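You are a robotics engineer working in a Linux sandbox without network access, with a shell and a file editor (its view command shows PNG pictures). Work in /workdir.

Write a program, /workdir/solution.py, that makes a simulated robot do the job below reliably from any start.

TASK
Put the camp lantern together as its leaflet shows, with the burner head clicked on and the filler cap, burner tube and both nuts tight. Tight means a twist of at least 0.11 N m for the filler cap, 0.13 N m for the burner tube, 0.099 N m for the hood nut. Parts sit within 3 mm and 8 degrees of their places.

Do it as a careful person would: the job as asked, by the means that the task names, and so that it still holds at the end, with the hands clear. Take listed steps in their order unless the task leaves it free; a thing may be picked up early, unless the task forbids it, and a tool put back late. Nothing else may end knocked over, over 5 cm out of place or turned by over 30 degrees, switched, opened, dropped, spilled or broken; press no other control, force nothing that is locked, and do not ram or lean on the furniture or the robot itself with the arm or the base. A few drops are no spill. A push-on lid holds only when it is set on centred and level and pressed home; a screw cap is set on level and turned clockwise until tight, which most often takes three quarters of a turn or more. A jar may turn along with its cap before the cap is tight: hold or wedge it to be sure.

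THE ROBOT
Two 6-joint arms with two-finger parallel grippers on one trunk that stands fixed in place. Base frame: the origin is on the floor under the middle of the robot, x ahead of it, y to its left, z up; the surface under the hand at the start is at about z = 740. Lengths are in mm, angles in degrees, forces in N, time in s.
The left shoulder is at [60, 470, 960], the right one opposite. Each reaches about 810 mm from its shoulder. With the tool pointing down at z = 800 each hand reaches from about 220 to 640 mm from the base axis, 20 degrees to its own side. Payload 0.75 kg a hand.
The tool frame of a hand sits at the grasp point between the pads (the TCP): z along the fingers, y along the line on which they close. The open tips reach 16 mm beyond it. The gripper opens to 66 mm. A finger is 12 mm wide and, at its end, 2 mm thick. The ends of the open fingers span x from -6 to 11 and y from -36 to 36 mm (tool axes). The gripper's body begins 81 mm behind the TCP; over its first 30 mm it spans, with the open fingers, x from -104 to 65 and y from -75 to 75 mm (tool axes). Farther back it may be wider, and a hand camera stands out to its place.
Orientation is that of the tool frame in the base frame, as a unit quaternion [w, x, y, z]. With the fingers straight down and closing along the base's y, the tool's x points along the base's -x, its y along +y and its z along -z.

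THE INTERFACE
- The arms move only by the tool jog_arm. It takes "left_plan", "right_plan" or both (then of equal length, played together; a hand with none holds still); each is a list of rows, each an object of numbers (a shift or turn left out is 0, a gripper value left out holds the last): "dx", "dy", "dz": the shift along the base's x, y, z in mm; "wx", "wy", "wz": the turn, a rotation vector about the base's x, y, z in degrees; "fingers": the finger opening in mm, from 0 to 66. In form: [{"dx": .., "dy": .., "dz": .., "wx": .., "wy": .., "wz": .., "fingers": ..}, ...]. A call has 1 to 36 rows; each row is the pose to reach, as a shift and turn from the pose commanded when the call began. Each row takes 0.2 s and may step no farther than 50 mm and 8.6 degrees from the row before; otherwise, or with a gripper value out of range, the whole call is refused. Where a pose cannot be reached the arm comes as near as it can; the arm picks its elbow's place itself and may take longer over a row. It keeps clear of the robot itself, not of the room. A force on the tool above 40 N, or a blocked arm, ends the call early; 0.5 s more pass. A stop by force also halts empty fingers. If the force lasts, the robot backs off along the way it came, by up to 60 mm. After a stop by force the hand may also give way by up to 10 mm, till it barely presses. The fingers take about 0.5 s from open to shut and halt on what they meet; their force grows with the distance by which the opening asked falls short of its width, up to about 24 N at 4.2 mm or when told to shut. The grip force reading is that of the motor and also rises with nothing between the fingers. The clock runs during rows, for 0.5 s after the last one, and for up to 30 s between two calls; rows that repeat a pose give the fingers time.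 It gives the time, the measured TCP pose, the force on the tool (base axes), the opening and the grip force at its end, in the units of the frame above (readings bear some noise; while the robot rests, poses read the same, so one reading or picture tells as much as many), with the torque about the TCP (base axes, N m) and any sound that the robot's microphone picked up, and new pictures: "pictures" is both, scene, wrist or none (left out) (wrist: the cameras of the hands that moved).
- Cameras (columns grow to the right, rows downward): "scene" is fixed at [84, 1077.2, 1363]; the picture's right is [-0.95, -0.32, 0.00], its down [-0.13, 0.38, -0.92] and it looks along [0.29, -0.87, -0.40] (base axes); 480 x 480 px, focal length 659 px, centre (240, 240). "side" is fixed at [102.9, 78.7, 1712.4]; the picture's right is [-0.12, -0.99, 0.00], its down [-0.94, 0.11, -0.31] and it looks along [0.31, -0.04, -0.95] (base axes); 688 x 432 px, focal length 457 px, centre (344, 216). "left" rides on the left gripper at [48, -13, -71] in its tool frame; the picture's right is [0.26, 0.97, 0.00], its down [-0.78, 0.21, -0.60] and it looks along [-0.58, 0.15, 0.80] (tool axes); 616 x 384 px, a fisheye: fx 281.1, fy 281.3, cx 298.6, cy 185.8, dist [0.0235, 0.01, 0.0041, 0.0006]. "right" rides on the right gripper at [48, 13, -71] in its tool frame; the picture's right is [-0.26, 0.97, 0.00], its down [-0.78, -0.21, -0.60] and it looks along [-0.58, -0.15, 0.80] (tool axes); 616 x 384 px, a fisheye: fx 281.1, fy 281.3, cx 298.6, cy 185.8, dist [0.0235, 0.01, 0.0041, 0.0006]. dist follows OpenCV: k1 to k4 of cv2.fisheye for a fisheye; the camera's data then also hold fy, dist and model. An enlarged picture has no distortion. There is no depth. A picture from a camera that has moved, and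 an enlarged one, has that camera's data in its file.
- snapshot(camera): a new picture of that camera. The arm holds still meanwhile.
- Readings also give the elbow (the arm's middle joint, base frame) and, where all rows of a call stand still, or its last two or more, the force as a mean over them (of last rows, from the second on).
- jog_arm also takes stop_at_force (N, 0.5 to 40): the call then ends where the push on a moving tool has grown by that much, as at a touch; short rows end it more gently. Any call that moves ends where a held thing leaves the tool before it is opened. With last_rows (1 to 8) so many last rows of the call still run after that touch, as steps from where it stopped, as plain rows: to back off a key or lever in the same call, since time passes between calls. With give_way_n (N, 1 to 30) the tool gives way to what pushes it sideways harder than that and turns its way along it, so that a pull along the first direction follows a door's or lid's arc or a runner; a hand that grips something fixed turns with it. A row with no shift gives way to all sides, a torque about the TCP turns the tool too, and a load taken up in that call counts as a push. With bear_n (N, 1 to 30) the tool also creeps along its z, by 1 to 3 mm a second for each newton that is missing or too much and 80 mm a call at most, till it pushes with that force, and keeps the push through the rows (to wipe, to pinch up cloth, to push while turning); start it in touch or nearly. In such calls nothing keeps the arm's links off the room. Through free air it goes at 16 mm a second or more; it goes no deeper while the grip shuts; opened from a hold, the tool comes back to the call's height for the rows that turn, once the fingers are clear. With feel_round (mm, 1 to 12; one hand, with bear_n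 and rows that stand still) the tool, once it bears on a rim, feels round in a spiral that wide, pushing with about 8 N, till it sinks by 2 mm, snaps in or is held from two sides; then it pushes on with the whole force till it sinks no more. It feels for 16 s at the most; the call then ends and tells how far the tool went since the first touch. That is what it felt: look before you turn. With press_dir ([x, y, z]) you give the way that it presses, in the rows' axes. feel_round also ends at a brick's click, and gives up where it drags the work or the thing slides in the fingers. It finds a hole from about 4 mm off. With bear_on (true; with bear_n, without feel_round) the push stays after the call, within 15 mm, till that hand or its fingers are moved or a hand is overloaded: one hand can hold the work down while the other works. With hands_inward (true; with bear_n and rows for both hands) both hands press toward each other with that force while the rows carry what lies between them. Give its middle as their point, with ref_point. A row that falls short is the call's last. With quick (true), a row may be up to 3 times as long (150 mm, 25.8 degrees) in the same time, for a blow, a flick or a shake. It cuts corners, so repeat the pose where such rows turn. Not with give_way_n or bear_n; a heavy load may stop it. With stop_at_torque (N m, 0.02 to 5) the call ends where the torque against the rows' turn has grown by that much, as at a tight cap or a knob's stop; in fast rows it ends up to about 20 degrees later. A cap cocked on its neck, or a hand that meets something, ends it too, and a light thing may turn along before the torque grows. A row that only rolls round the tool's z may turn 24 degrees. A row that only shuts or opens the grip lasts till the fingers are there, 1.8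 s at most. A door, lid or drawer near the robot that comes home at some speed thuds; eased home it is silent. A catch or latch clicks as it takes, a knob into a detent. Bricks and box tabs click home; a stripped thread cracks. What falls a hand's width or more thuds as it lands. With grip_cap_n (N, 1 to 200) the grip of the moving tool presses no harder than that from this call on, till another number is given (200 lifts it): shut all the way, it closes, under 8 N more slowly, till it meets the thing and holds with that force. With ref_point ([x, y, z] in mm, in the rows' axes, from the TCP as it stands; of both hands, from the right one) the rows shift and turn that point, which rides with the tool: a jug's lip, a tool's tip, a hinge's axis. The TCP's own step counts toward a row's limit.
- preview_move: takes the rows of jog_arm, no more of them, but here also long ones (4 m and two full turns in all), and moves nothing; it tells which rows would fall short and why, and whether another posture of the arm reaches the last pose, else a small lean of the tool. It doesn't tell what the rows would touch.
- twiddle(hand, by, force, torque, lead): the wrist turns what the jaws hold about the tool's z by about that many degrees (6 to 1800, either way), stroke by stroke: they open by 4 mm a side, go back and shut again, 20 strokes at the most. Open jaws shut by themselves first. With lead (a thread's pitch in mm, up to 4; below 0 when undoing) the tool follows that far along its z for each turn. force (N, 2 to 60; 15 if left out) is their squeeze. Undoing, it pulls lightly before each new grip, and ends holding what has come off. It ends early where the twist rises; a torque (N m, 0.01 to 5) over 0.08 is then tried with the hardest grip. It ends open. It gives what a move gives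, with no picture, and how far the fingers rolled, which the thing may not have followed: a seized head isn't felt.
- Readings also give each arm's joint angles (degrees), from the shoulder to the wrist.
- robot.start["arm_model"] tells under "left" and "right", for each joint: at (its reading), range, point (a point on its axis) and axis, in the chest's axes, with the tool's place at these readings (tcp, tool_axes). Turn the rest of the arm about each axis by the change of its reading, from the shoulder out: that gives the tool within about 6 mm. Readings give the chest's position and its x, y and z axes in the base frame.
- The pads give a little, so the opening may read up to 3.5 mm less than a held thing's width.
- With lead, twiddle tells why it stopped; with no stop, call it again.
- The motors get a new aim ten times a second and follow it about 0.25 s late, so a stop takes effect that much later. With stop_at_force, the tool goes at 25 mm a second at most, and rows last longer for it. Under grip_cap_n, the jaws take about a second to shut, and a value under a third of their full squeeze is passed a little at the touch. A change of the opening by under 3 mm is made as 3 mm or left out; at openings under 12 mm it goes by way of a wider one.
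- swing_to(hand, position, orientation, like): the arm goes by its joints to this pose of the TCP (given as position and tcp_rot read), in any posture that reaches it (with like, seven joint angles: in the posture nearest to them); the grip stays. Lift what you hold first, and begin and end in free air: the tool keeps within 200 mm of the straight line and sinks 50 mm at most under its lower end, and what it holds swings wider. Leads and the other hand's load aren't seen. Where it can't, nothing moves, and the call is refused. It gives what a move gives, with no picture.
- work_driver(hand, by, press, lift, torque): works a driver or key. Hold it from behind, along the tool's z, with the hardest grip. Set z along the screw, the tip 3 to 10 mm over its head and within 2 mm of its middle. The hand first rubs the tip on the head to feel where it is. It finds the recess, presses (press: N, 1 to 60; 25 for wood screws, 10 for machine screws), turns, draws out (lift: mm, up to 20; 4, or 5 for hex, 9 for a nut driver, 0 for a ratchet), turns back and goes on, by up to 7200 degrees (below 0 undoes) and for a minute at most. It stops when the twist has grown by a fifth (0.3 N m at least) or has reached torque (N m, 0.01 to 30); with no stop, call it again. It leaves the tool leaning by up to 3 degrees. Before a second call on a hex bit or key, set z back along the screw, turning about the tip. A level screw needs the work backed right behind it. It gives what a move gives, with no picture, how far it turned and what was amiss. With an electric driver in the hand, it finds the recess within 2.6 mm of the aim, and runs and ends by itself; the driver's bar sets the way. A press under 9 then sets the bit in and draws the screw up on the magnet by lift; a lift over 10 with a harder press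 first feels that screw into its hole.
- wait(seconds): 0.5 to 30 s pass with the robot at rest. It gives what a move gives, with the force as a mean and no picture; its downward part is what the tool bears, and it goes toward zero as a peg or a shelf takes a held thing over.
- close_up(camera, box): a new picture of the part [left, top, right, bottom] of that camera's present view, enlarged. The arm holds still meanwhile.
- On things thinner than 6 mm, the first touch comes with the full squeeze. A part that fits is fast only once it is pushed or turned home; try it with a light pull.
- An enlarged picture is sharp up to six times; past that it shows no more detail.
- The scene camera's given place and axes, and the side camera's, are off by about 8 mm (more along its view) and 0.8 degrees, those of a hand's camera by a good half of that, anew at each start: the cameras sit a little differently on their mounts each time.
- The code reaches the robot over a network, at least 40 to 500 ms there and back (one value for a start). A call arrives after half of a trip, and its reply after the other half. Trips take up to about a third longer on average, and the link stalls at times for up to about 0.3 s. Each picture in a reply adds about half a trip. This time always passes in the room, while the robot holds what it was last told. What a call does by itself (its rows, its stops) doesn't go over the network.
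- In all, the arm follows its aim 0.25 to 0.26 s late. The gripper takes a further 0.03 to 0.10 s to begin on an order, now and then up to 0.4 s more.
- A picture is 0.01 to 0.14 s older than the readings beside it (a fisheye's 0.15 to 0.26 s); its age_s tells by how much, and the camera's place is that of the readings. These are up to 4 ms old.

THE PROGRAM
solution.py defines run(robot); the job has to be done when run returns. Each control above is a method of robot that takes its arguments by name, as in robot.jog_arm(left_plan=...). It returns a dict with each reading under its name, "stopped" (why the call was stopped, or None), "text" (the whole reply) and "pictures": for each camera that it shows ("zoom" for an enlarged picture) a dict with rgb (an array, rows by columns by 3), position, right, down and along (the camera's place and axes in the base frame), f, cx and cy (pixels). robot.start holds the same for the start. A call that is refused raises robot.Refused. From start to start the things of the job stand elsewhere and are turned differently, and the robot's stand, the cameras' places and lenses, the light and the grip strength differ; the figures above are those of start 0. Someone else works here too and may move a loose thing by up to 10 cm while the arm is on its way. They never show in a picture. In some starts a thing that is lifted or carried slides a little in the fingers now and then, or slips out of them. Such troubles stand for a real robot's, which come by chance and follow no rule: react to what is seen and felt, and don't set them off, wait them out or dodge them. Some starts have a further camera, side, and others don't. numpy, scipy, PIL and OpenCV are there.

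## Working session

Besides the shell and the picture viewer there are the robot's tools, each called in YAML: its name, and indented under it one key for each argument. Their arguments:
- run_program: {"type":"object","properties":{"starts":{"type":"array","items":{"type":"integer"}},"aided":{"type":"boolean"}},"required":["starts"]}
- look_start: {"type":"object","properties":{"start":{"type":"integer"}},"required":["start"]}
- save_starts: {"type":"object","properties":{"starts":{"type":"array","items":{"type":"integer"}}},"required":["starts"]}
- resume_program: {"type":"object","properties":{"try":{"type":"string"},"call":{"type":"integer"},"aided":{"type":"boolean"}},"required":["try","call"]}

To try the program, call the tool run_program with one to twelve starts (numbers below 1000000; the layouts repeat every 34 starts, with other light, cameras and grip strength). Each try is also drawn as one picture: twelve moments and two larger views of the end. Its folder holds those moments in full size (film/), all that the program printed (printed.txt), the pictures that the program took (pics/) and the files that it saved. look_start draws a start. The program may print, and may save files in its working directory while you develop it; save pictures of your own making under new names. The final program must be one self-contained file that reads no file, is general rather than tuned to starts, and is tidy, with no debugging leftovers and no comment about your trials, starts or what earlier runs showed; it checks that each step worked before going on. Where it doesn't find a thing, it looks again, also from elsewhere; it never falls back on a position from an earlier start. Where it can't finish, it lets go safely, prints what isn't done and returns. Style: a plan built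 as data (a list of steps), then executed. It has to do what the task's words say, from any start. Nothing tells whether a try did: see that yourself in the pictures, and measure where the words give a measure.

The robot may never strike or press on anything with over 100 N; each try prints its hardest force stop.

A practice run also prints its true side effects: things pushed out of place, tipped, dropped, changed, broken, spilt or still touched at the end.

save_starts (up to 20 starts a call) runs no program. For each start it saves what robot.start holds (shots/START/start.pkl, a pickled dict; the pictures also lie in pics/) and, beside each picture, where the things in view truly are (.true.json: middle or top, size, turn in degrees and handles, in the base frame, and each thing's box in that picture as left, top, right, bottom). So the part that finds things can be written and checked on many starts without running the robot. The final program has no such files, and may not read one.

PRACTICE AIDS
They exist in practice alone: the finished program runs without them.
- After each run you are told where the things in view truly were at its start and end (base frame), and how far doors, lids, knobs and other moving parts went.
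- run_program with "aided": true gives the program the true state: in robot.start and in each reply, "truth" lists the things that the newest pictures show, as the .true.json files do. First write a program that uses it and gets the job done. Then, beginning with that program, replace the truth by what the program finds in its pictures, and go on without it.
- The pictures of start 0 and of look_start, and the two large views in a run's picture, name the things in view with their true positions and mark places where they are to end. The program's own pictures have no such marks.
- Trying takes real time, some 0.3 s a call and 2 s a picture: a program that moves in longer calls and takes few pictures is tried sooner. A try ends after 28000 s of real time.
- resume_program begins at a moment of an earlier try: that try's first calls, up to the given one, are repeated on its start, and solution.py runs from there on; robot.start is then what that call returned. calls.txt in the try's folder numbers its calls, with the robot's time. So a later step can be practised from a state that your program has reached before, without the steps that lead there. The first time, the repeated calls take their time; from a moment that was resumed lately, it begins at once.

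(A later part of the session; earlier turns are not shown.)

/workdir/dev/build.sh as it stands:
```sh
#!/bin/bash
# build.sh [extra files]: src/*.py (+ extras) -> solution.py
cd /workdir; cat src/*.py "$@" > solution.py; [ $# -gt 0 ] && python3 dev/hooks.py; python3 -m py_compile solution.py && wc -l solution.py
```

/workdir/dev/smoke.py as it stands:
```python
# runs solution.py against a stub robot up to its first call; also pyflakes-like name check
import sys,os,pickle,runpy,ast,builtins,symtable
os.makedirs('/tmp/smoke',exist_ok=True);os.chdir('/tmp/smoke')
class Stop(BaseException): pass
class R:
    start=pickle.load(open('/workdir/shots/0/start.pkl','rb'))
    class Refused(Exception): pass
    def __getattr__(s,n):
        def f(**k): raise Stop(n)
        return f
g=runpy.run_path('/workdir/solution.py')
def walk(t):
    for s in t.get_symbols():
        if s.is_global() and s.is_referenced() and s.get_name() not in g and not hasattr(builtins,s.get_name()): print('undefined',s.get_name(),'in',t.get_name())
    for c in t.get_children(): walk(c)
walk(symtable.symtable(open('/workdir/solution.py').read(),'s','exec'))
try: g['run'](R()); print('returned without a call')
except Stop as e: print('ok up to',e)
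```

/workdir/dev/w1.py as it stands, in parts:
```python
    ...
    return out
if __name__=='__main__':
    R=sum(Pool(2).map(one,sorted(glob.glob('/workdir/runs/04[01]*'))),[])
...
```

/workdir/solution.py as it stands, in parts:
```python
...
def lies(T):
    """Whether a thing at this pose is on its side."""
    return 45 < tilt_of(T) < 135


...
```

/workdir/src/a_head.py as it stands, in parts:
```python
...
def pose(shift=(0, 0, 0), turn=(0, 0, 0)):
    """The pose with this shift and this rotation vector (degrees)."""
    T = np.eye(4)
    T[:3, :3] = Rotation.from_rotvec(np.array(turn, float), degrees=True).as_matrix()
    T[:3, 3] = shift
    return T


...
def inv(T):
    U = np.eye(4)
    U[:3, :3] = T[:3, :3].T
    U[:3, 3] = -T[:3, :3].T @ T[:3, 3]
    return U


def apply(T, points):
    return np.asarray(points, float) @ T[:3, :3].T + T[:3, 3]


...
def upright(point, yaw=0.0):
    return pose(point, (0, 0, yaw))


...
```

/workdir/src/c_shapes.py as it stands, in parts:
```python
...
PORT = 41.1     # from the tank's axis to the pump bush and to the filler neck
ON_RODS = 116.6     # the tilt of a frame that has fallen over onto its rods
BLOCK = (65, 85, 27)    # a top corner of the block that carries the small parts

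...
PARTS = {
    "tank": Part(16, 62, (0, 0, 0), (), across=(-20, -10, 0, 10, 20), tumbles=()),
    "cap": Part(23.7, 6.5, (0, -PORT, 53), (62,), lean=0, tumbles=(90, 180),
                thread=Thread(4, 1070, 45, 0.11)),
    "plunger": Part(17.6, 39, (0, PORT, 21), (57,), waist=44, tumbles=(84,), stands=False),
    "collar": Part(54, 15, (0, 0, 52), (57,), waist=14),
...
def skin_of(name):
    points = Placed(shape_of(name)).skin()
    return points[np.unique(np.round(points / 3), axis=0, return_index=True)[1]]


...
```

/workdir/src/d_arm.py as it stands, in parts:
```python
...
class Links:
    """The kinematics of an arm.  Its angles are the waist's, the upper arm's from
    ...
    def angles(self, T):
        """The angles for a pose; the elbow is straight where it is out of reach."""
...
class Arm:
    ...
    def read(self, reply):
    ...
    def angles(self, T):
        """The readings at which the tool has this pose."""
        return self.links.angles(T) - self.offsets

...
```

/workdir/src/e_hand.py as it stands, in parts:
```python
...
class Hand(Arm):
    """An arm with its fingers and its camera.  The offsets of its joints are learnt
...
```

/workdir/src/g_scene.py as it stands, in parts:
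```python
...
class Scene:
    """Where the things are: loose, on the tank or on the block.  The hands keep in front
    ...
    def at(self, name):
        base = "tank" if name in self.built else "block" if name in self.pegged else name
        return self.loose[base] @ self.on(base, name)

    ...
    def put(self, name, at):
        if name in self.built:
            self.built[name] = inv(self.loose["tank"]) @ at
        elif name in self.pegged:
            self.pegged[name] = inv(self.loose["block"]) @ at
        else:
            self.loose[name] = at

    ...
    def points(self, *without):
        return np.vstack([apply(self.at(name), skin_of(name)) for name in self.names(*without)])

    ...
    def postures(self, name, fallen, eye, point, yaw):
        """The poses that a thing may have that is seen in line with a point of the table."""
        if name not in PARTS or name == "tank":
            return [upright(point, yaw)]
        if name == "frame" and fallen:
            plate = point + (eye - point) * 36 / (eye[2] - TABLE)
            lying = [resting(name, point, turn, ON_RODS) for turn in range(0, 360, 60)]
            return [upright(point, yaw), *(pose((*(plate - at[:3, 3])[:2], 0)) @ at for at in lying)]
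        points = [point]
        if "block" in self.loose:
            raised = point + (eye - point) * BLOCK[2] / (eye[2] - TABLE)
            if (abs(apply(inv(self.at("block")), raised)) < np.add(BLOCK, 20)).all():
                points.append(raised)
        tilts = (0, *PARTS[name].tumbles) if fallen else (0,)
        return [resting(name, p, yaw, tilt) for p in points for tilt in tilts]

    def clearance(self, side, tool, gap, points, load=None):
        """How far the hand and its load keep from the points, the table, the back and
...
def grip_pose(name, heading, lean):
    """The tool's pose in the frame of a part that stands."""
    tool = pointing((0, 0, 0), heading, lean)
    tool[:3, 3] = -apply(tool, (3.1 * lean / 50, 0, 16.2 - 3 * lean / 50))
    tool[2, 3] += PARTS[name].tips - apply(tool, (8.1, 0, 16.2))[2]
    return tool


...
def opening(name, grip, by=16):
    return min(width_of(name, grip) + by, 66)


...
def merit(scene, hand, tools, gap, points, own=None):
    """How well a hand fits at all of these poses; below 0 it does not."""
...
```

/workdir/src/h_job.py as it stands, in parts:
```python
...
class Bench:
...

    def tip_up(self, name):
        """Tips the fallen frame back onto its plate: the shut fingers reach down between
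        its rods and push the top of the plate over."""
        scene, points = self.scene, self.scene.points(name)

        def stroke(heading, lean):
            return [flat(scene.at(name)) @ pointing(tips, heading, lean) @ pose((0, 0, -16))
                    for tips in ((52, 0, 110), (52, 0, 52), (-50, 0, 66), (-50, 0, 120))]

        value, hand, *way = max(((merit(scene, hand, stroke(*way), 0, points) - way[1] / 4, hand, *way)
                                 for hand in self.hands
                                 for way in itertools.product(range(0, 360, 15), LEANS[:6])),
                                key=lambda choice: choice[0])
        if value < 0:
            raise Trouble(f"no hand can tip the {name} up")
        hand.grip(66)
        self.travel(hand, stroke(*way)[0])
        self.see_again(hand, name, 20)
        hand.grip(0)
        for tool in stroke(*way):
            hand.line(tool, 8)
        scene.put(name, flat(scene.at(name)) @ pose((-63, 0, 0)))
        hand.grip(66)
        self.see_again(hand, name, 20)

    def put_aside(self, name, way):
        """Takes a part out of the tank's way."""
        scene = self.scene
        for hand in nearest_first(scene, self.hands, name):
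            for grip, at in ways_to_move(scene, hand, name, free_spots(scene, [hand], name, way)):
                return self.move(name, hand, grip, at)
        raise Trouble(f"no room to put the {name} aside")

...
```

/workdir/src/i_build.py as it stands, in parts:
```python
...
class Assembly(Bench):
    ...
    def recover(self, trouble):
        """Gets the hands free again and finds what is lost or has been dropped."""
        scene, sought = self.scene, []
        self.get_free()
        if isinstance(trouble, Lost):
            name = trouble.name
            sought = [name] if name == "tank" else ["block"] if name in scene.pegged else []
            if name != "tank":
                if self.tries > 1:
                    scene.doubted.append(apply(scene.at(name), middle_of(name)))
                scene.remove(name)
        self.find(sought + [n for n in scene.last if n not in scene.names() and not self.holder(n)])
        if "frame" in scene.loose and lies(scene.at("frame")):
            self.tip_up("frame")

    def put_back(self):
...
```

```bash
cd /workdir && cat src/d_arm.py | head -260; grep -n "out of reach" src/*.py; sed -n 1,60p dev/debug.py
```

```text
# ---------------------------------------------------------------- the arms

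class Trouble(Exception):
    """A step that did not work."""


class Lost(Trouble):
    """A thing is not where it was thought to be."""

    def __init__(self, name, message="the {} is not where it was"):
        super().__init__(message.format(name))
        self.name = name


def pointing(tcp, heading, lean=0.0, roll=0.0):
    """A tool pose: the fingers lean from straight down toward the heading; without
    roll they close across the heading and the camera is on the near side."""
    T = np.eye(4)
    T[:3, :3] = spin("z", heading) @ spin("y", 180.0 - lean) @ spin("z", roll)
    T[:3, 3] = tcp
    return T


class Links:
    """The kinematics of an arm.  Its angles are the waist's, the upper arm's from
    upright, the elbow's bend, the forearm's roll, the wrist's bend and the hand's roll."""

    def __init__(self, start, side):
        model = start["arm_model"][side]
        shoulder, elbow, wrist = np.array(model["point"])[[1, 3, 5]]
        self.shoulder = start["chest position"] + shoulder @ np.array(start["chest axes"])
        self.upper, self.fore = norm(elbow - shoulder), norm(wrist - elbow)
        self.hand = norm(model["tcp"] - wrist)

    def chain(self, q):
        """The tool's pose, and each joint's axis and a point on it."""
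        waist = spin("z", q[0])
        upper = waist @ spin("y", q[1])
        fore = upper @ spin("y", q[2]) @ spin("z", q[3])
        elbow = self.shoulder + self.upper * upper[:, 2]
        wrist = elbow + self.fore * fore[:, 2]
        T = np.eye(4)
        T[:3, :3] = fore @ spin("y", q[4]) @ spin("z", q[5])
        T[:3, 3] = wrist + self.hand * T[:3, 2]
        axes = np.array([waist[:, 2], waist[:, 1], waist[:, 1], fore[:, 2], fore[:, 1], T[:3, 2]])
        return T, axes, np.array([self.shoulder, self.shoulder, elbow, wrist, wrist, wrist])

    def pose(self, q):
        return self.chain(q)[0]

    def rates(self, q, point):
        """How a point that rides with the tool shifts and turns for a degree of each joint."""
        _, axes, points = self.chain(q)
        return np.c_[np.radians(np.cross(axes, point - points)), axes].T

    def angles(self, T):
        """The angles for a pose; the elbow is straight where it is out of reach."""
        w = T[:3, 3] - self.hand * T[:3, 2] - self.shoulder
        cos = (w @ w - self.upper ** 2 - self.fore ** 2) / (2 * self.upper * self.fore)
        bend = np.arccos(np.clip(cos, -1, 1))
        lift = (np.arctan2(norm(w[:2]), w[2])
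                - np.arctan2(self.fore * np.sin(bend), self.upper + self.fore * np.cos(bend)))
        q = np.degrees([np.arctan2(w[1], w[0]), lift, bend])
        R = (spin("z", q[0]) @ spin("y", q[1] + q[2])).T @ T[:3, :3]
        return np.r_[q, np.degrees([np.arctan2(R[1, 2], R[0, 2]), np.arccos(R[2, 2].clip(-1, 1)),
                                    np.arctan2(R[2, 1], -R[2, 0])])]

    @staticmethod
    def room(q):
        """By how many degrees the angles keep clear of the limits and of straight joints."""
        return min(80.3 - q[1], q[2] - 12, 160 - q[2], 100 - abs(q[3]), q[4] - 10, 122 - q[4],
                   170 - abs(q[5]))


class Arm:
    """An arm with soft joints.  Each joint trails its aim by up to its PLAY, so a move
    aims past its goal by that much, and the readings are used to correct what is left."""

    PLAY = np.array([0.10, 1.22, 0.28, 0.14, 0.14, 0.08])
    STIFFNESS = 1.2     # N for each mm by which the shoulder aims into what it presses on

    def __init__(self, robot, side):
        self.robot, self.side = robot, side
        self.links = Links(robot.start, side)
        self.offsets, self.snapped = np.zeros(6), False
        self.read(robot.start)
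        self.aim, self.sag, self.tracked = self.q.copy(), np.array([0, -0.3, -0.5, 0, 0, 0]), True

    def read(self, reply):
        w, *xyz = reply[self.side + "_tcp_rot"]
        turn = Rotation.from_quat([*xyz, w]).as_rotvec(degrees=True)
        self.q = self.links.angles(pose(reply[self.side + "_position"], turn))
        self.gap = reply[self.side + "_finger_gap"]
        self.force = np.array(reply[self.side + "_contact_force"])
        self.torque = np.array(reply[self.side + "_torque"])
        self.reply = reply
        self.snapped |= any(sound in reply["text"] for sound in ("snap", "click"))

    @property
    def tool(self):
        """Where the tool is thought to be."""
        return self.links.pose(self.q + self.offsets)

    def angles(self, T):
        """The readings at which the tool has this pose."""
        return self.links.angles(T) - self.offsets

    def raised(self, tool, height):
        """The angles that hold the tool this high, nearer to the shoulder if need be."""
        tool = pose((0, 0, max(height - tool[2, 3], 0))) @ tool
        inward = unit((self.links.shoulder - tool[:3, 3]) * (1, 1, 0))
        return next((q for q in (self.angles(pose(d * inward) @ tool) for d in range(0, 150, 3))
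                     if q[2] > 15 and q[4] < 122), self.angles(tool))

    def send(self, aims, gap=None, **options):
        """Takes the motors' aims through these angles, and then the fingers to a gap."""
        steps = [self.aim]
        for aim in aims:
            step = inv(self.links.pose(steps[-1])) @ self.links.pose(aim)
            count = int(max(norm(step[:3, 3]) / 42, norm(turn_of(step)) / 7.8)) + 1
            steps += list(np.linspace(steps[-1], aim, count + 1)[1:])
        for first in range(1, len(steps), 35):
            base, rows = self.links.pose(self.aim + self.sag), []
            for aim in steps[first:first + 35]:
                T = self.links.pose(aim + self.sag)
                change = np.r_[T[:3, 3] - base[:3, 3], turn_of(T @ inv(base))]
                rows.append(dict(zip(("dx", "dy", "dz", "wx", "wy", "wz"), change.tolist())))
            if gap is not None and first + 35 >= len(steps):
                rows.append({**rows[-1], "fingers": float(gap)})
            self.read(self.robot.jog_arm(**{self.side + "_plan": rows}, **options))
            self.aim = aim
            if self.reply["stopped"] or "out of reach" in self.reply["text"]:
                self.aim, self.tracked = self.q.copy(), False
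                raise Trouble(self.reply["stopped"] or "out of reach")

    def follow(self, path, loaded=False):
        """Leads the joints along a path of readings, with their play taken up."""
        before, lag, aims = self.q, self.aim - self.q, []
        for last, q in zip([self.q, *path], path):
            lag = np.where(abs(q - last) > 0.01, np.sign(q - last) * self.PLAY, lag)
            aims += [q + lag] if aims else [last + lag, q + lag]
        self.send(aims + aims[-1:])
        if not loaded:
            self.find_aim(before, lag, range(6))

    def find_aim(self, before, lag, joints):
        """Joints that have just moved freely show where their aims truly lie."""
        moved = ((self.q - before) * np.sign(lag) > 0.15) | (abs(self.q - before) > 2)
        lag = np.where(moved, lag, (self.aim - self.q).clip(-self.PLAY, self.PLAY))
        off = np.where(np.isin(range(6), joints), self.q + lag - self.aim, 0)
        self.aim, self.sag = self.aim + off, (self.sag - self.tracked * off).clip(-3, 3)
        self.tracked |= moved[1:5].all()

    def line(self, target, pace=25.0, loaded=False):
        """Moves the tool straight to a pose, by pace mm a row at the most."""
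        here = self.tool
        shift, turn = target[:3, 3] - here[:3, 3], turn_of(inv(here) @ target)
        count = int(max(norm(shift) / pace, norm(turn) / 7)) + 1
        path = [self.angles(pose(t * shift) @ here @ pose(turn=t * turn))
                for t in np.arange(1, count + 1) / count]
        if min(self.links.room(q) for q in path) < -4:
            raise Trouble("out of reach")
        self.follow(path, loaded)

    def slack(self):
        """The aim at which the arm stays where it is and presses on nothing."""
        return self.q + (self.aim - self.q).clip(-0.8 * self.PLAY, 0.8 * self.PLAY)

    def roll(self, angle, force=None):
        """Turns the tool about its own axis, pressing it down with about this force."""
        aim = self.aim.copy()
        if force is not None:
            rate = abs(self.links.rates(self.q, self.tool[:3, 3])[2, 1])
            aim[1] = self.q[1] + self.PLAY[1] + force / self.STIFFNESS / rate
        self.send([aim, aim + np.eye(6)[5] * angle])

    def twist(self):
        """The torque with which the tool is turned clockwise."""
        return -self.torque @ self.tool[:3, 2]

    def error(self, target, point=(0, 0, 0)):
        """The shift of a point of the tool, and the turn, that are missing to a pose."""
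        return apply(target, point) - apply(self.tool, point), turn_of(target @ inv(self.tool))

    def steer(self, point, goal, slack=0.3):
        """One step that lowers a point of the tool to a goal by waist, shoulder and wrist.
        If something stops it above the goal, the shoulder presses it there lightly."""
        before, here, lag = self.q, apply(self.tool, point), self.aim - self.q
        J = self.links.rates(self.q + self.offsets, here)[:3]
        wrist = max((3, 4), key=lambda k: abs(np.linalg.det(J[:2, [0, k]])))
        sink = np.linalg.solve(J[:, [0, 1, wrist]], goal - here)[1]
        likely = np.clip(sink, 0, 2 / abs(J[2, 1])) * (lag[1] < self.PLAY[1] + 0.22)
        step = np.zeros(6)
        step[[0, wrist]] = np.linalg.solve(J[:2, [0, wrist]], (goal - here - likely * J[:, 1])[:2])
        step *= abs(step) * norm(J.T) > slack
        lag = np.where(step != 0, np.sign(step) * self.PLAY, lag)
        step[1], lag[1] = sink, self.PLAY[1]
        self.send([self.q + lag + step] * 2)
        self.find_aim(before, lag, [0, wrist])

    def alight(self, target, point, across=0.7):
        """Brings a point of the tool from above to where it lies at a pose."""
        shift, turn = self.error(target, point)
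        if not -7 < shift[2] < 2.5 or norm(turn) > 1.6 or norm(shift[:2]) > 5:
            if shift[2] > -7:
                self.line(pose((0, 0, 9)) @ target, 5)
            self.line(pose((0, 0, 3)) @ target, 4)
        for _ in range(6):
            shift, _ = self.error(target, point)
            if norm(shift[:2]) < across and shift[2] > -1.3:
                break
            self.steer(point, apply(target, point) + (0, 0, 0.5))
src/d_arm.py:59:        """The angles for a pose; the elbow is straight where it is out of reach."""
src/d_arm.py:134:            if self.reply["stopped"] or "out of reach" in self.reply["text"]:
src/d_arm.py:136:                raise Trouble(self.reply["stopped"] or "out of reach")
src/d_arm.py:164:            raise Trouble("out of reach")


# ---- dev only
import pickle as _pk, time as _tm, traceback as _tb
np.set_printoptions(suppress=True,linewidth=220,precision=2)
_LOG=open('out.txt','w'); _N=[0,0,0.0]; _FITS=[]
def log(*a): print(f'[{_N[0]} {_N[2]:.0f}s]',*a,file=_LOG,flush=True)
class Rec:
    def __init__(s,r): s.r=r; s.start=r.start; s.Refused=r.Refused
    def __getattr__(s,n):
        def f(**k):
            _N[0]+=1
            try: out=getattr(s.r,n)(**k)
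            except s.Refused as e: log('REFUSED',n,e); raise
            _N[2]=out.get('time',_N[2])
            if out.get('stopped'): log('stopped',n,out['stopped'])
            if 'heard' in (out.get('text') or ''): log('SOUND',[l for l in out['text'].split('\n') if 'heard' in l],[k for k in out if not k.startswith(('left','right','chest'))])
            open('replies.txt','a').write(f"--- {_N[0]} {n} { {a:(b if not a.endswith('plan') else len(b)) for a,b in k.items()} }\n{out.get('text')}\n")
            return out
        return f
def keep(tag,view,**k):
    """saves a picture with its camera for offline work"""
    d=dict(tag=tag,call=_N[0],png=cv2.imencode('.png',view.rgb)[1],f=view.f,centre=view.centre,dist=view.dist,at=view.at,tool=getattr(view,'tool',None),**k)
    _pk.dump(d,open('views.pkl','ab'))
def _note(self,tag,view,solids,others,found):
    t=Placed(solids,found.at); x,_,_=view.visible_edges(t,others,7.0); im=view.rgb.copy()
    for u in view.project(x): cv2.circle(im,(int(u[0]*8),int(u[1]*8)),7,(255,0,255),-1,cv2.LINE_AA,3)
    cv2.imwrite(f"v{_N[0]:04d}_{tag.replace(' ','_')}.jpg",im[::-1,::-1,::-1])
    st=getattr(found,'step',None)
    log('look',tag,'share %.2f n %d'%(found.share,found.count),'at',found.at[:3,3],'%.1f'%yaw_of(found.at),'tilt %.0f'%tilt_of(found.at)*int(tilt_of(found.at)>9),'step',st if st is not None else '','w %.2f'%found.worst,'PROPPED'*getattr(found,'propped',0))
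    keep(tag,view,found=found.at,share=found.share,gap=[h.gap for h in self.hands if norm(h.tool[:3,3]-view.tool[:3,3])<9][0],built=dict(self.scene.built),pegged=dict(self.scene.pegged),hands=[(h.q,h.offsets,h.holds,h.held) for h in self.hands])
Bench.note=_note
def _wrap(cls,name,after=None):
    old=getattr(cls,name)
    def f(self,*a,**k):
        r=old(self,*a,**k); after(self,r,*a,**k); return r
    setattr(cls,name,f)
_wrap(Hand,'find_fingers',lambda s,r:log('fingers',s.side,s.measured,s.mount[:3,3]))
_wrap(Hand,'learn',lambda s,r,f:log('   offsets',s.side,s.offsets,'at',r[:3,3]))
_wrap(Arm,'alight',lambda s,r,T,*a,**k:log('alight',*np.round(s.error(T,TIPS),1)))
_wrap(Hand,'grip',lambda s,r,g,**k:log('grip',g,'->',s.gap,s.reply[s.side+'_grip_force']))
_wrap(Bench,'see_load',lambda s,r,h:log('held',h.holds,apply(h.held,(0,0,PARTS[h.holds].tips)),h.held[:3,2]*57.3))
def save(job,tag):
    st=dict(scene=job.scene.__dict__,hands=[{k:v for k,v in h.__dict__.items() if k not in('robot','links','reply')}|{'links':h.links.__dict__} for h in job.hands],N=list(_N))
    _pk.dump(st,open(f'ck_{tag}.pkl','wb')); log('CHECKPOINT',tag)
def restore(cls,robot,blob):
    import base64,zlib
    st=_pk.loads(zlib.decompress(base64.b64decode(blob)));job=cls.__new__(cls);job.robot=robot;job.scene=Scene();job.scene.__dict__=st['scene'];job.hands=[]
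    for d in st['hands']:
        h=Hand.__new__(Hand);h.__dict__.update(d);h.links=Links.__new__(Links);h.links.__dict__=d['links'];h.robot=robot;h.reply={};job.hands.append(h)
    job.tries=0;job.left,job.right=job.hands;_N[:]=st['N'];return job
def state(job,h,tag=''):
    at=inv(job.scene.at('tank'))@h.tool@(h.held if h.held is not None else np.eye(4))
    log(tag,'foot',at[:3,3],'tilt',at[:2,2]*57.3,'yaw %.1f'%yaw_of(at),'F',h.force,'T',h.torque,'gap',h.gap,'lag',h.aim-h.q)
def shot(job,h,tag,r=45):
    v=h.zoom(apply(h.tool,np.array(box((-r,r),(-r,r),(16,)))*.7)); cv2.imwrite(f"v{_N[0]:04d}_{tag}.jpg",v.rgb[::-1,::-1,::-1])
def rel(job,h,tag=''):
    """pose of the load on the tank, by sight alone"""
    sc=job.scene; name=h.holds; names=job.group('tank')
    pts=np.vstack([apply(sc.at('tank'),skin_of('tank')),apply(h.tool@h.held,skin_of(name))])
```

```bash
cd /workdir && grep -nE "^\[(14[0-9]|1[5-8][0-9]) " runs/048_start112/out.txt | cut -c1-200 | head -60; grep -E "^\[(21[0-9]|22[0-3]) " runs/048_start108/out.txt | cut -c1-220; ls runs | grep -E "start112$"
```

```text
89:[142 202s] look collar share 0.89 n 575 at [711.69 288.98 742.25] -0.3  step [-5.96  5.55  2.25  0.33  0.   -0.34] w 0.82 
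90:[142 202s]    offsets left [ 1.38  0.3  -0.64 -3.49 -0.15 -2.06] at [712.4  287.89 740.  ]
91:[145 205s] look collar share 0.19 n 656 at [699.35 305.77 739.94] 0.0  step [-13.04  17.88  -0.06  -0.     0.01   0.03] w 0.07 
92:[147 207s] look collar share 0.27 n 362 at [741.3  263.57 740.52] -0.1  step [ 28.88 -24.32   0.52   0.    -0.13  -0.08] w 0.20 
93:[147 207s] TROUBLE Lost('the collar is not where it was') | see_again < reach_for < take < _take2 < fetch < carry_out
94:[147 207s]     left None gap 65.8 at [684.88 296.08 807.09]
95:[149 209s] wide left [684.57 296.46 806.09]
96:[150 210s] grip 66 -> 65.8 0.0
97:[153 218s] grip 66 -> 65.8 0.0
98:[155 219s] wide left [392.34 120.89 984.16]
99:[157 221s] look collar share 0.24 n 374 at [744.59 297.08 734.53] -0.4  step [32.36  9.29 -5.47 -0.45  0.7  -0.39] w 0.19 
100:[159 222s] look collar share 0.28 n 518 at [384.31 157.11 766.77] -1.0 tilt 89 step [-31.8  -43.13  -0.03   0.    -0.82  -0.98] w 0.05 
101:[161 228s] look collar share 0.40 n 283 at [476.85 171.16 768.12] -56.7 tilt 86 step [ 21.95  14.56   2.05  -4.76  -1.98 -56.81] w 0.37 
102:[163 236s] look collar share 0.22 n 405 at [413.84 216.14 793.95] 29.5 tilt 89 step [-26.83   9.93   0.09   0.46  -0.49  29.54] w 0.17 
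103:[166 249s] grip 66 -> 66.0 0.0
104:[168 250s] wide right [ 383.24 -111.74  963.78]
105:[170 252s] look collar share 0.19 n 419 at [ 161.38 -344.41  766.92] 6.3 tilt 90 step [-14.8  -35.4   -0.01   0.03  -0.27   6.27] w 0.09 
106:[173 263s] grip 66 -> 65.8 0.1
107:[175 264s] wide left [464.18 122.69 958.57]
108:[177 265s] look collar share 0.25 n 417 at [751.41 299.53 739.2 ] -0.1  step [39.01 11.73 -0.8  -0.37 -0.02 -0.12] w 0.17 
109:[179 269s] look collar share 0.86 n 361 at [791.57 269.15 739.07] -0.0  step [16.58  4.15 -0.93 -0.01  0.03 -0.02] w 0.81 
110:[179 269s]    offsets left [ 1.34  0.22 -0.62 -3.47 -0.12 -2.13] at [791.37 269.16 740.  ]
111:[179 269s] TROUBLE Lost('no hand can take the collar to its seat') | bring_near < fetch < carry_out
112:[179 269s]     left None gap 65.8 at [463.98 122.17 959.27]
113:[181 272s] wide left [463.78 122.16 959.17]
114:[182 273s] grip 66 -> 65.8 0.0
115:[185 278s] grip 66 -> 65.8 0.1
116:[187 279s] wide left [460.47 118.4  981.79]
117:[189 281s] look collar share 0.85 n 364 at [790.75 268.47 739.6 ] 0.1  step [-0.61 -0.68 -0.4  -0.02  0.03  0.09] w 0.80 
[210 331s] grip 0 -> 25.2 31.5
[213 334s] look held frame share 0.86 n 449 at [ 311.65 -181.41  764.6 ] -20.3  step  w 0.79 
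[213 334s] held frame [-0.83 -0.13 16.04] [  0.4    0.32 -57.3 ]
[216 351s] grip 66 -> 65.8 0.0
[218 355s] grip 0 -> 0.0 22.3
[218 355s] DROP [ 323.66 -339.54  841.12]
[219 355s] TRUTH [(' frame', [363.0, -291.0, 781.0], 159.0)]
[219 355s] TROUBLE Trouble('injected drop') | lay < carry_out
[219 355s]     right frame gap 0.0 at [ 294.66 -400.88  864.41]
[221 356s] wide right [ 294.57 -400.78  864.41]
[222 358s] grip 10.0 -> 10.1 0.0
[223 360s] TROUBLE Trouble('out of reach') | send < follow < lift < get_free < recover < _recover < carry_out
[223 360s]     right None gap 10.1 at [ 294.03 -401.41  897.57]
038_start112
046_start112
048_start112
```

```bash
cd /workdir && cat > dev/far.py <<'E'
import pickle,sys,time,numpy as np,glob
src=''.join(open(f).read() for f in sorted(glob.glob('src/*.py')))
exec(src)
def load(d,tag='slide'):
    st=pickle.load(open(f'{d}/ck_{tag}.pkl','rb'));sc=Scene();sc.__dict__=st['scene'];hs=[]
    for e in st['hands']:
        h=Hand.__new__(Hand);h.__dict__.update(e);h.links=Links.__new__(Links);h.links.__dict__=e['links'];hs.append(h)
    return sc,hs
if __name__=='__main__':
    sc,hs=load('runs/048_start112')
    print(hs[0].links.__dict__,sc.back,PARTS['collar'])
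    sc.put('collar',upright((791,269,740),0)); sc.back=max(sc.back,sc.points()[:,0].max()+15); print(sc.back)
    name='collar';at=sc.at(name);pts=sc.points(name);h=hs[0]
    for lean in (45,50,55,60,65,70,75):
        best=[]
        for hd in range(-60,40,5):
            g=grip_pose(name,hd,lean)
            tools=[at@g@pose((0,0,-b)) for b in (0,20,40)]+[pose((0,0,5))@at@g]
            best.append((merit(sc,h,tools,opening(name,g),pts,apply(inv(g),skin_of(name))),hd,h.angles(tools[0]).round(0),min(sc.clearance('left',t,opening(name,g),pts) for t in tools)))
        print(lean,max(best,key=lambda b:b[0]))
E
python3 dev/far.py; grep -n "class Part" -A42 src/c_shapes.py | head -90; grep -n "look collar" runs/038_start112/out.txt runs/046_start112/out.txt | cut -c1-150 | head -30
```

```text
{'shoulder': array([ 60.1, 469.7, 960.1]), 'upper': np.float64(305.85102582793473), 'fore': np.float64(300.06950861425423), 'hand': np.float64(199.71354485862994)} 759.6428486415692 Part(width=54, tips=15, seat=(0, 0, 52), gates=(57,), depth=3.0, lean=55, squeeze=200, share=0.4, framed=False, keyed=False, blinds=False, across=(), necks=(), waist=14, tumbles=(90,), stands=True, thread=None, clicks=False)
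833.0
45 (np.float64(-63.66496381734082), 35, array([-27.,  94.,   0.,  45.,  66., -71.]), np.float64(13.900227482536138))
50 (np.float64(-57.41868175407319), -15, array([-17.,  88.,  17.,   4.,  25.,  -1.]), np.float64(22.80860817031737))
55 (np.float64(-54.415996291765836), -20, array([-16.,  85.,  26., -15.,  15.,  21.]), np.float64(14.71907970372331))
60 (np.float64(-54.055701539685), -25, array([-14.,  84.,  30., -55.,  12.,  63.]), np.float64(5.95712912088095))
65 (np.float64(-57.78458907329794), -35, array([-11.,  88.,  25., -76.,  23.,  90.]), np.float64(-2.7359997543366035))
70 (np.float64(-61.90190902080714), -35, array([-10.,  89.,  28., -95.,  24., 108.]), np.float64(-11.294146962134164))
75 (np.float64(-63.46468485251795), -40, array([ -8.,  94.,  21., -97.,  32., 111.]), np.float64(-19.65217983470984))
87:class Part:
88-    """How a part is held and where it goes."""
89-    width: float            # between the fingers
90-    tips: float             # height of the finger tips over its foot
91-    seat: tuple             # of its foot on the tank
92-    gates: tuple            # heights of its foot where it meets a narrow place
93-    depth: float = 3.0      # by which it sinks past such a place when it is in
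94-    lean: float = 55        # of the hand that sets it on, at the most
95-    squeeze: float = 200    # of the grip, in N
96-    share: float = 0.4      # of its lines that show at the least, in the hand or on the tank
97-    framed: bool = False    # whether the frame, not the tank, sets its place
98-    keyed: bool = False     # whether it goes on only in line with the rods
99-    blinds: bool = False    # whether it hides the tank from the camera while it is held
100-    across: tuple = ()      # turns of the hand against the part that may be used
101-    necks: tuple = ()       # (width, height) of thinner places, onto which the fingers may slide
102-    waist: float = 7        # height at which it is taken when it has fallen over
103-    tumbles: tuple = (90,)  # tilts at which it may come to rest after a fall
104-    stands: bool = True     # whether it can be stood on its foot
105-    thread: Thread = None
106-    clicks: bool = False
107-
108-
109-NUT = dict(lean=0, framed=True, waist=16, tumbles=(90, 180), thread=Thread(4.3, 2150, 55, 0.099))
110-PARTS = {
111-    "tank": Part(16, 62, (0, 0, 0), (), across=(-20, -10, 0, 10, 20), tumbles=()),
112-    "cap": Part(23.7, 6.5, (0, -PORT, 53), (62,), lean=0, tumbles=(90, 180),
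113-                thread=Thread(4, 1070, 45, 0.11)),
114-    "plunger": Part(17.6, 39, (0, PORT, 21), (57,), waist=44, tumbles=(84,), stands=False),
115-    "collar": Part(54, 15, (0, 0, 52), (57,), waist=14),
116-    "frame": Part(26, 3.8, (0, 0, 80), (98, 86), keyed=True, across=(70, 80, 90, 100, 110),
117-                  tumbles=()),
118-    "tube": Part(17.7, 6.5, (0, 0, 88), (98,), lean=0, necks=((8, 26.5), (12.9, 18)),
119-                 thread=Thread(5, 1470, 22, 0.13)),
120-    "head": Part(16, 6.5, (0, 0, 110), (116,), depth=1.3, lean=20, tumbles=(), clicks=True),
121-    "mantle": Part(23, 7, (0, 0, 114), (124.2,), squeeze=14),
122-    "globe": Part(58.2, 50, (0, 0, 83), (165, 89), squeeze=16, share=0.22, framed=True, waist=34),
123-    "hood": Part(42, 5, (0, 0, 151), (165,), framed=True, keyed=True, blinds=True,
124-                 across=tuple(range(30, 151, 10)), tumbles=()),
125-    "nut 1": Part(15.9, 15.5, (0, ROD, 154), (165,), **NUT),
126-    "nut 2": Part(15.9, 15.5, (0, -ROD, 154), (165,), **NUT),
127-}
128-
129-
runs/038_start112/out.txt:14:[20 29s] look collar share 0.82 n 417 at [715.23 279.49 740.18] -0.0 step [-52.27  -3.01   0.18   0.01  -0.02  -0.03]
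runs/038_start112/out.txt:215:[292 424s] look collar share 0.87 n 629 at [712.55 290.38 742.86] -0.4 step [-2.87 10.6   2.86  0.35 -0.24 -0.42]
runs/038_start112/out.txt:217:[295 428s] look collar share 0.88 n 774 at [712.13 289.93 740.13] -0.1 step [-0.17  0.44  0.13  0.05  0.03 -0.05]
runs/046_start112/out.txt:19:[33 47s] look collar share 0.14 n 603 at [555.78 193.98 739.96] -0.0  step [ -1.72 -11.01  -0.04  -0.02   0.01  -0.04] w 
runs/046_start112/out.txt:20:[35 48s] look collar share 0.11 n 709 at [494.07 155.54 740.02] -0.0  step [14.07 -1.95  0.02 -0.02 -0.02 -0.02] w 0.06 
runs/046_start112/out.txt:21:[37 50s] look collar share 0.12 n 611 at [439.67 223.61 739.98] 0.0  step [-10.33   8.61  -0.02  -0.    -0.     0.02] w 0
runs/046_start112/out.txt:22:[39 51s] look collar share 0.08 n 720 at [478.26 163.95 740.03] -0.0  step [-21.74 -26.05   0.03   0.01  -0.01  -0.04] w 
runs/046_start112/out.txt:41:[72 95s] look collar share 0.16 n 514 at [540.11 -57.59 740.05] -0.0  step [-12.39 -15.09   0.05   0.    -0.    -0.02] w 
runs/046_start112/out.txt:42:[74 96s] look collar share 0.31 n 235 at [ 619.18 -362.26  740.03] -0.1  step [  1.68 -24.76   0.03  -0.     0.    -0.09]
runs/046_start112/out.txt:43:[76 98s] look collar share 0.28 n 211 at [637.94   7.3  739.96] 0.1  step [-2.06 17.3  -0.04 -0.01  0.02  0.1 ] w 0.19 
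runs/046_start112/out.txt:44:[78 99s] look collar share 0.17 n 624 at [ 570.84 -143.25  739.99] 0.1  step [ 0.84 26.75 -0.01  0.    0.    0.09] w 0.10
runs/046_start112/out.txt:51:[89 118s] look collar share 0.82 n 414 at [717.36 283.34 739.91] 0.1  step [-12.63  -1.65  -0.09  -0.06   0.03   0.13] w 
runs/046_start112/out.txt:79:[127 183s] look collar share 0.88 n 531 at [711.24 289.11 742.47] -0.4  step [-6.62  5.92  2.47  0.36 -0.01 -0.35] w 0.81
runs/046_start112/out.txt:81:[130 186s] look collar share 0.89 n 768 at [711.84 287.9  739.8 ] 0.0  step [-0.24 -0.07 -0.2  -0.    0.1   0.03] w 0.82 
```

```bash
cd /workdir && grep -A14 "^--- 223 " runs/048_start108/replies.txt | cut -c1-400; python3 - <<'E'
import re,glob,json,collections
# all starts' farthest parts
import os
for f in sorted(glob.glob('shots/*/pics/*side.true.json'))[:0]: print(f)
E
ls shots | head -50 | tr '\n' ' '; ls shots/0 shots/0/pics
```

```text
--- 223 jog_arm {'right_plan': 8}
time: 360.0
left_position: [272.8, 382.0, 1020.7]
left_tcp_rot: [0.025, 0.102, 0.994, -0.007]
left_contact_force: [1.4, -0.4, 0.4]
left_torque: [0.03, -0.03, -0.02]
left_finger_gap: 61.2
left_grip_force: 0.1
left_joint angles: [22.5, -26.0, 0.0, 122.8, 0.0, 80.3, 10.8]
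left_elbow: [-11.9, 500.1, 1255.9]
right_position: [293.9, -399.9, 890.5]
right_tcp_rot: [0.618, -0.348, 0.567, 0.418]
right_contact_force: [1.4, -1.5, -8.5]
right_torque: [-0.16, 0.03, 0.07]
right_finger_gap: 10.1
0 1 10 11 12 13 14 15 16 17 18 19 2 20 21 22 23 24 25 26 27 28 29 3 30 31 32 33 4 5 6 7 8 9 shots/0:
pics
start.pkl

shots/0/pics:
000_left.json
000_left.png
000_left.true.json
000_right.json
000_right.png
000_right.true.json
000_scene.json
000_scene.png
000_scene.true.json
000_side.json
000_side.png
000_side.true.json
```

```bash
cd /workdir && python3 - <<'E'
import re
def cut(f,a,b=None):
    s=open(f).read(); i=s.index(a); j=s.index(b,i) if b else i+len(a)
    open(f,'w').write(s[:i]+s[j:])
cut('src/c_shapes.py',"ON_RODS = 116.6     # the tilt of a frame that has fallen over onto its rods\n")
cut('src/g_scene.py','        if name == "frame" and fallen:\n','        points = [point]\n')
cut('src/h_job.py','    def tip_up(self, name):','    def put_aside(')
cut('src/i_build.py','        if "frame" in scene.loose and lies(scene.at("frame")):\n            self.tip_up("frame")\n')
E
dev/build.sh && diff dev/sol_047.py.txt solution.py; awk 'length>100' solution.py; python3 dev/smoke.py; grep -nE "open\(|pickle|truth|debug|start [0-9]|trial run" solution.py; cp solution.py dev/sol_049.py.txt
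```

```text
2052 solution.py
1804a1805,1810
>     def see_past(self, hand):
>         """Measures the tank; if the held part hides it, with that part held aside."""
>         if not self.look(hand, "tank", 12, swing=10):
>             self.travel(hand, pose(-40 * unit(hand.tool[:3, 0] * (1, 1, 0))) @ hand.tool)
>             self.see_again(hand, "tank", 25)
> 
1827c1833,1835
<         if not part.blinds:
---
>         if name == "frame":
>             self.see_past(hand)
>         elif not part.blinds:
undefined radius in top
undefined count in top
undefined k in top
ok up to jog_arm
```

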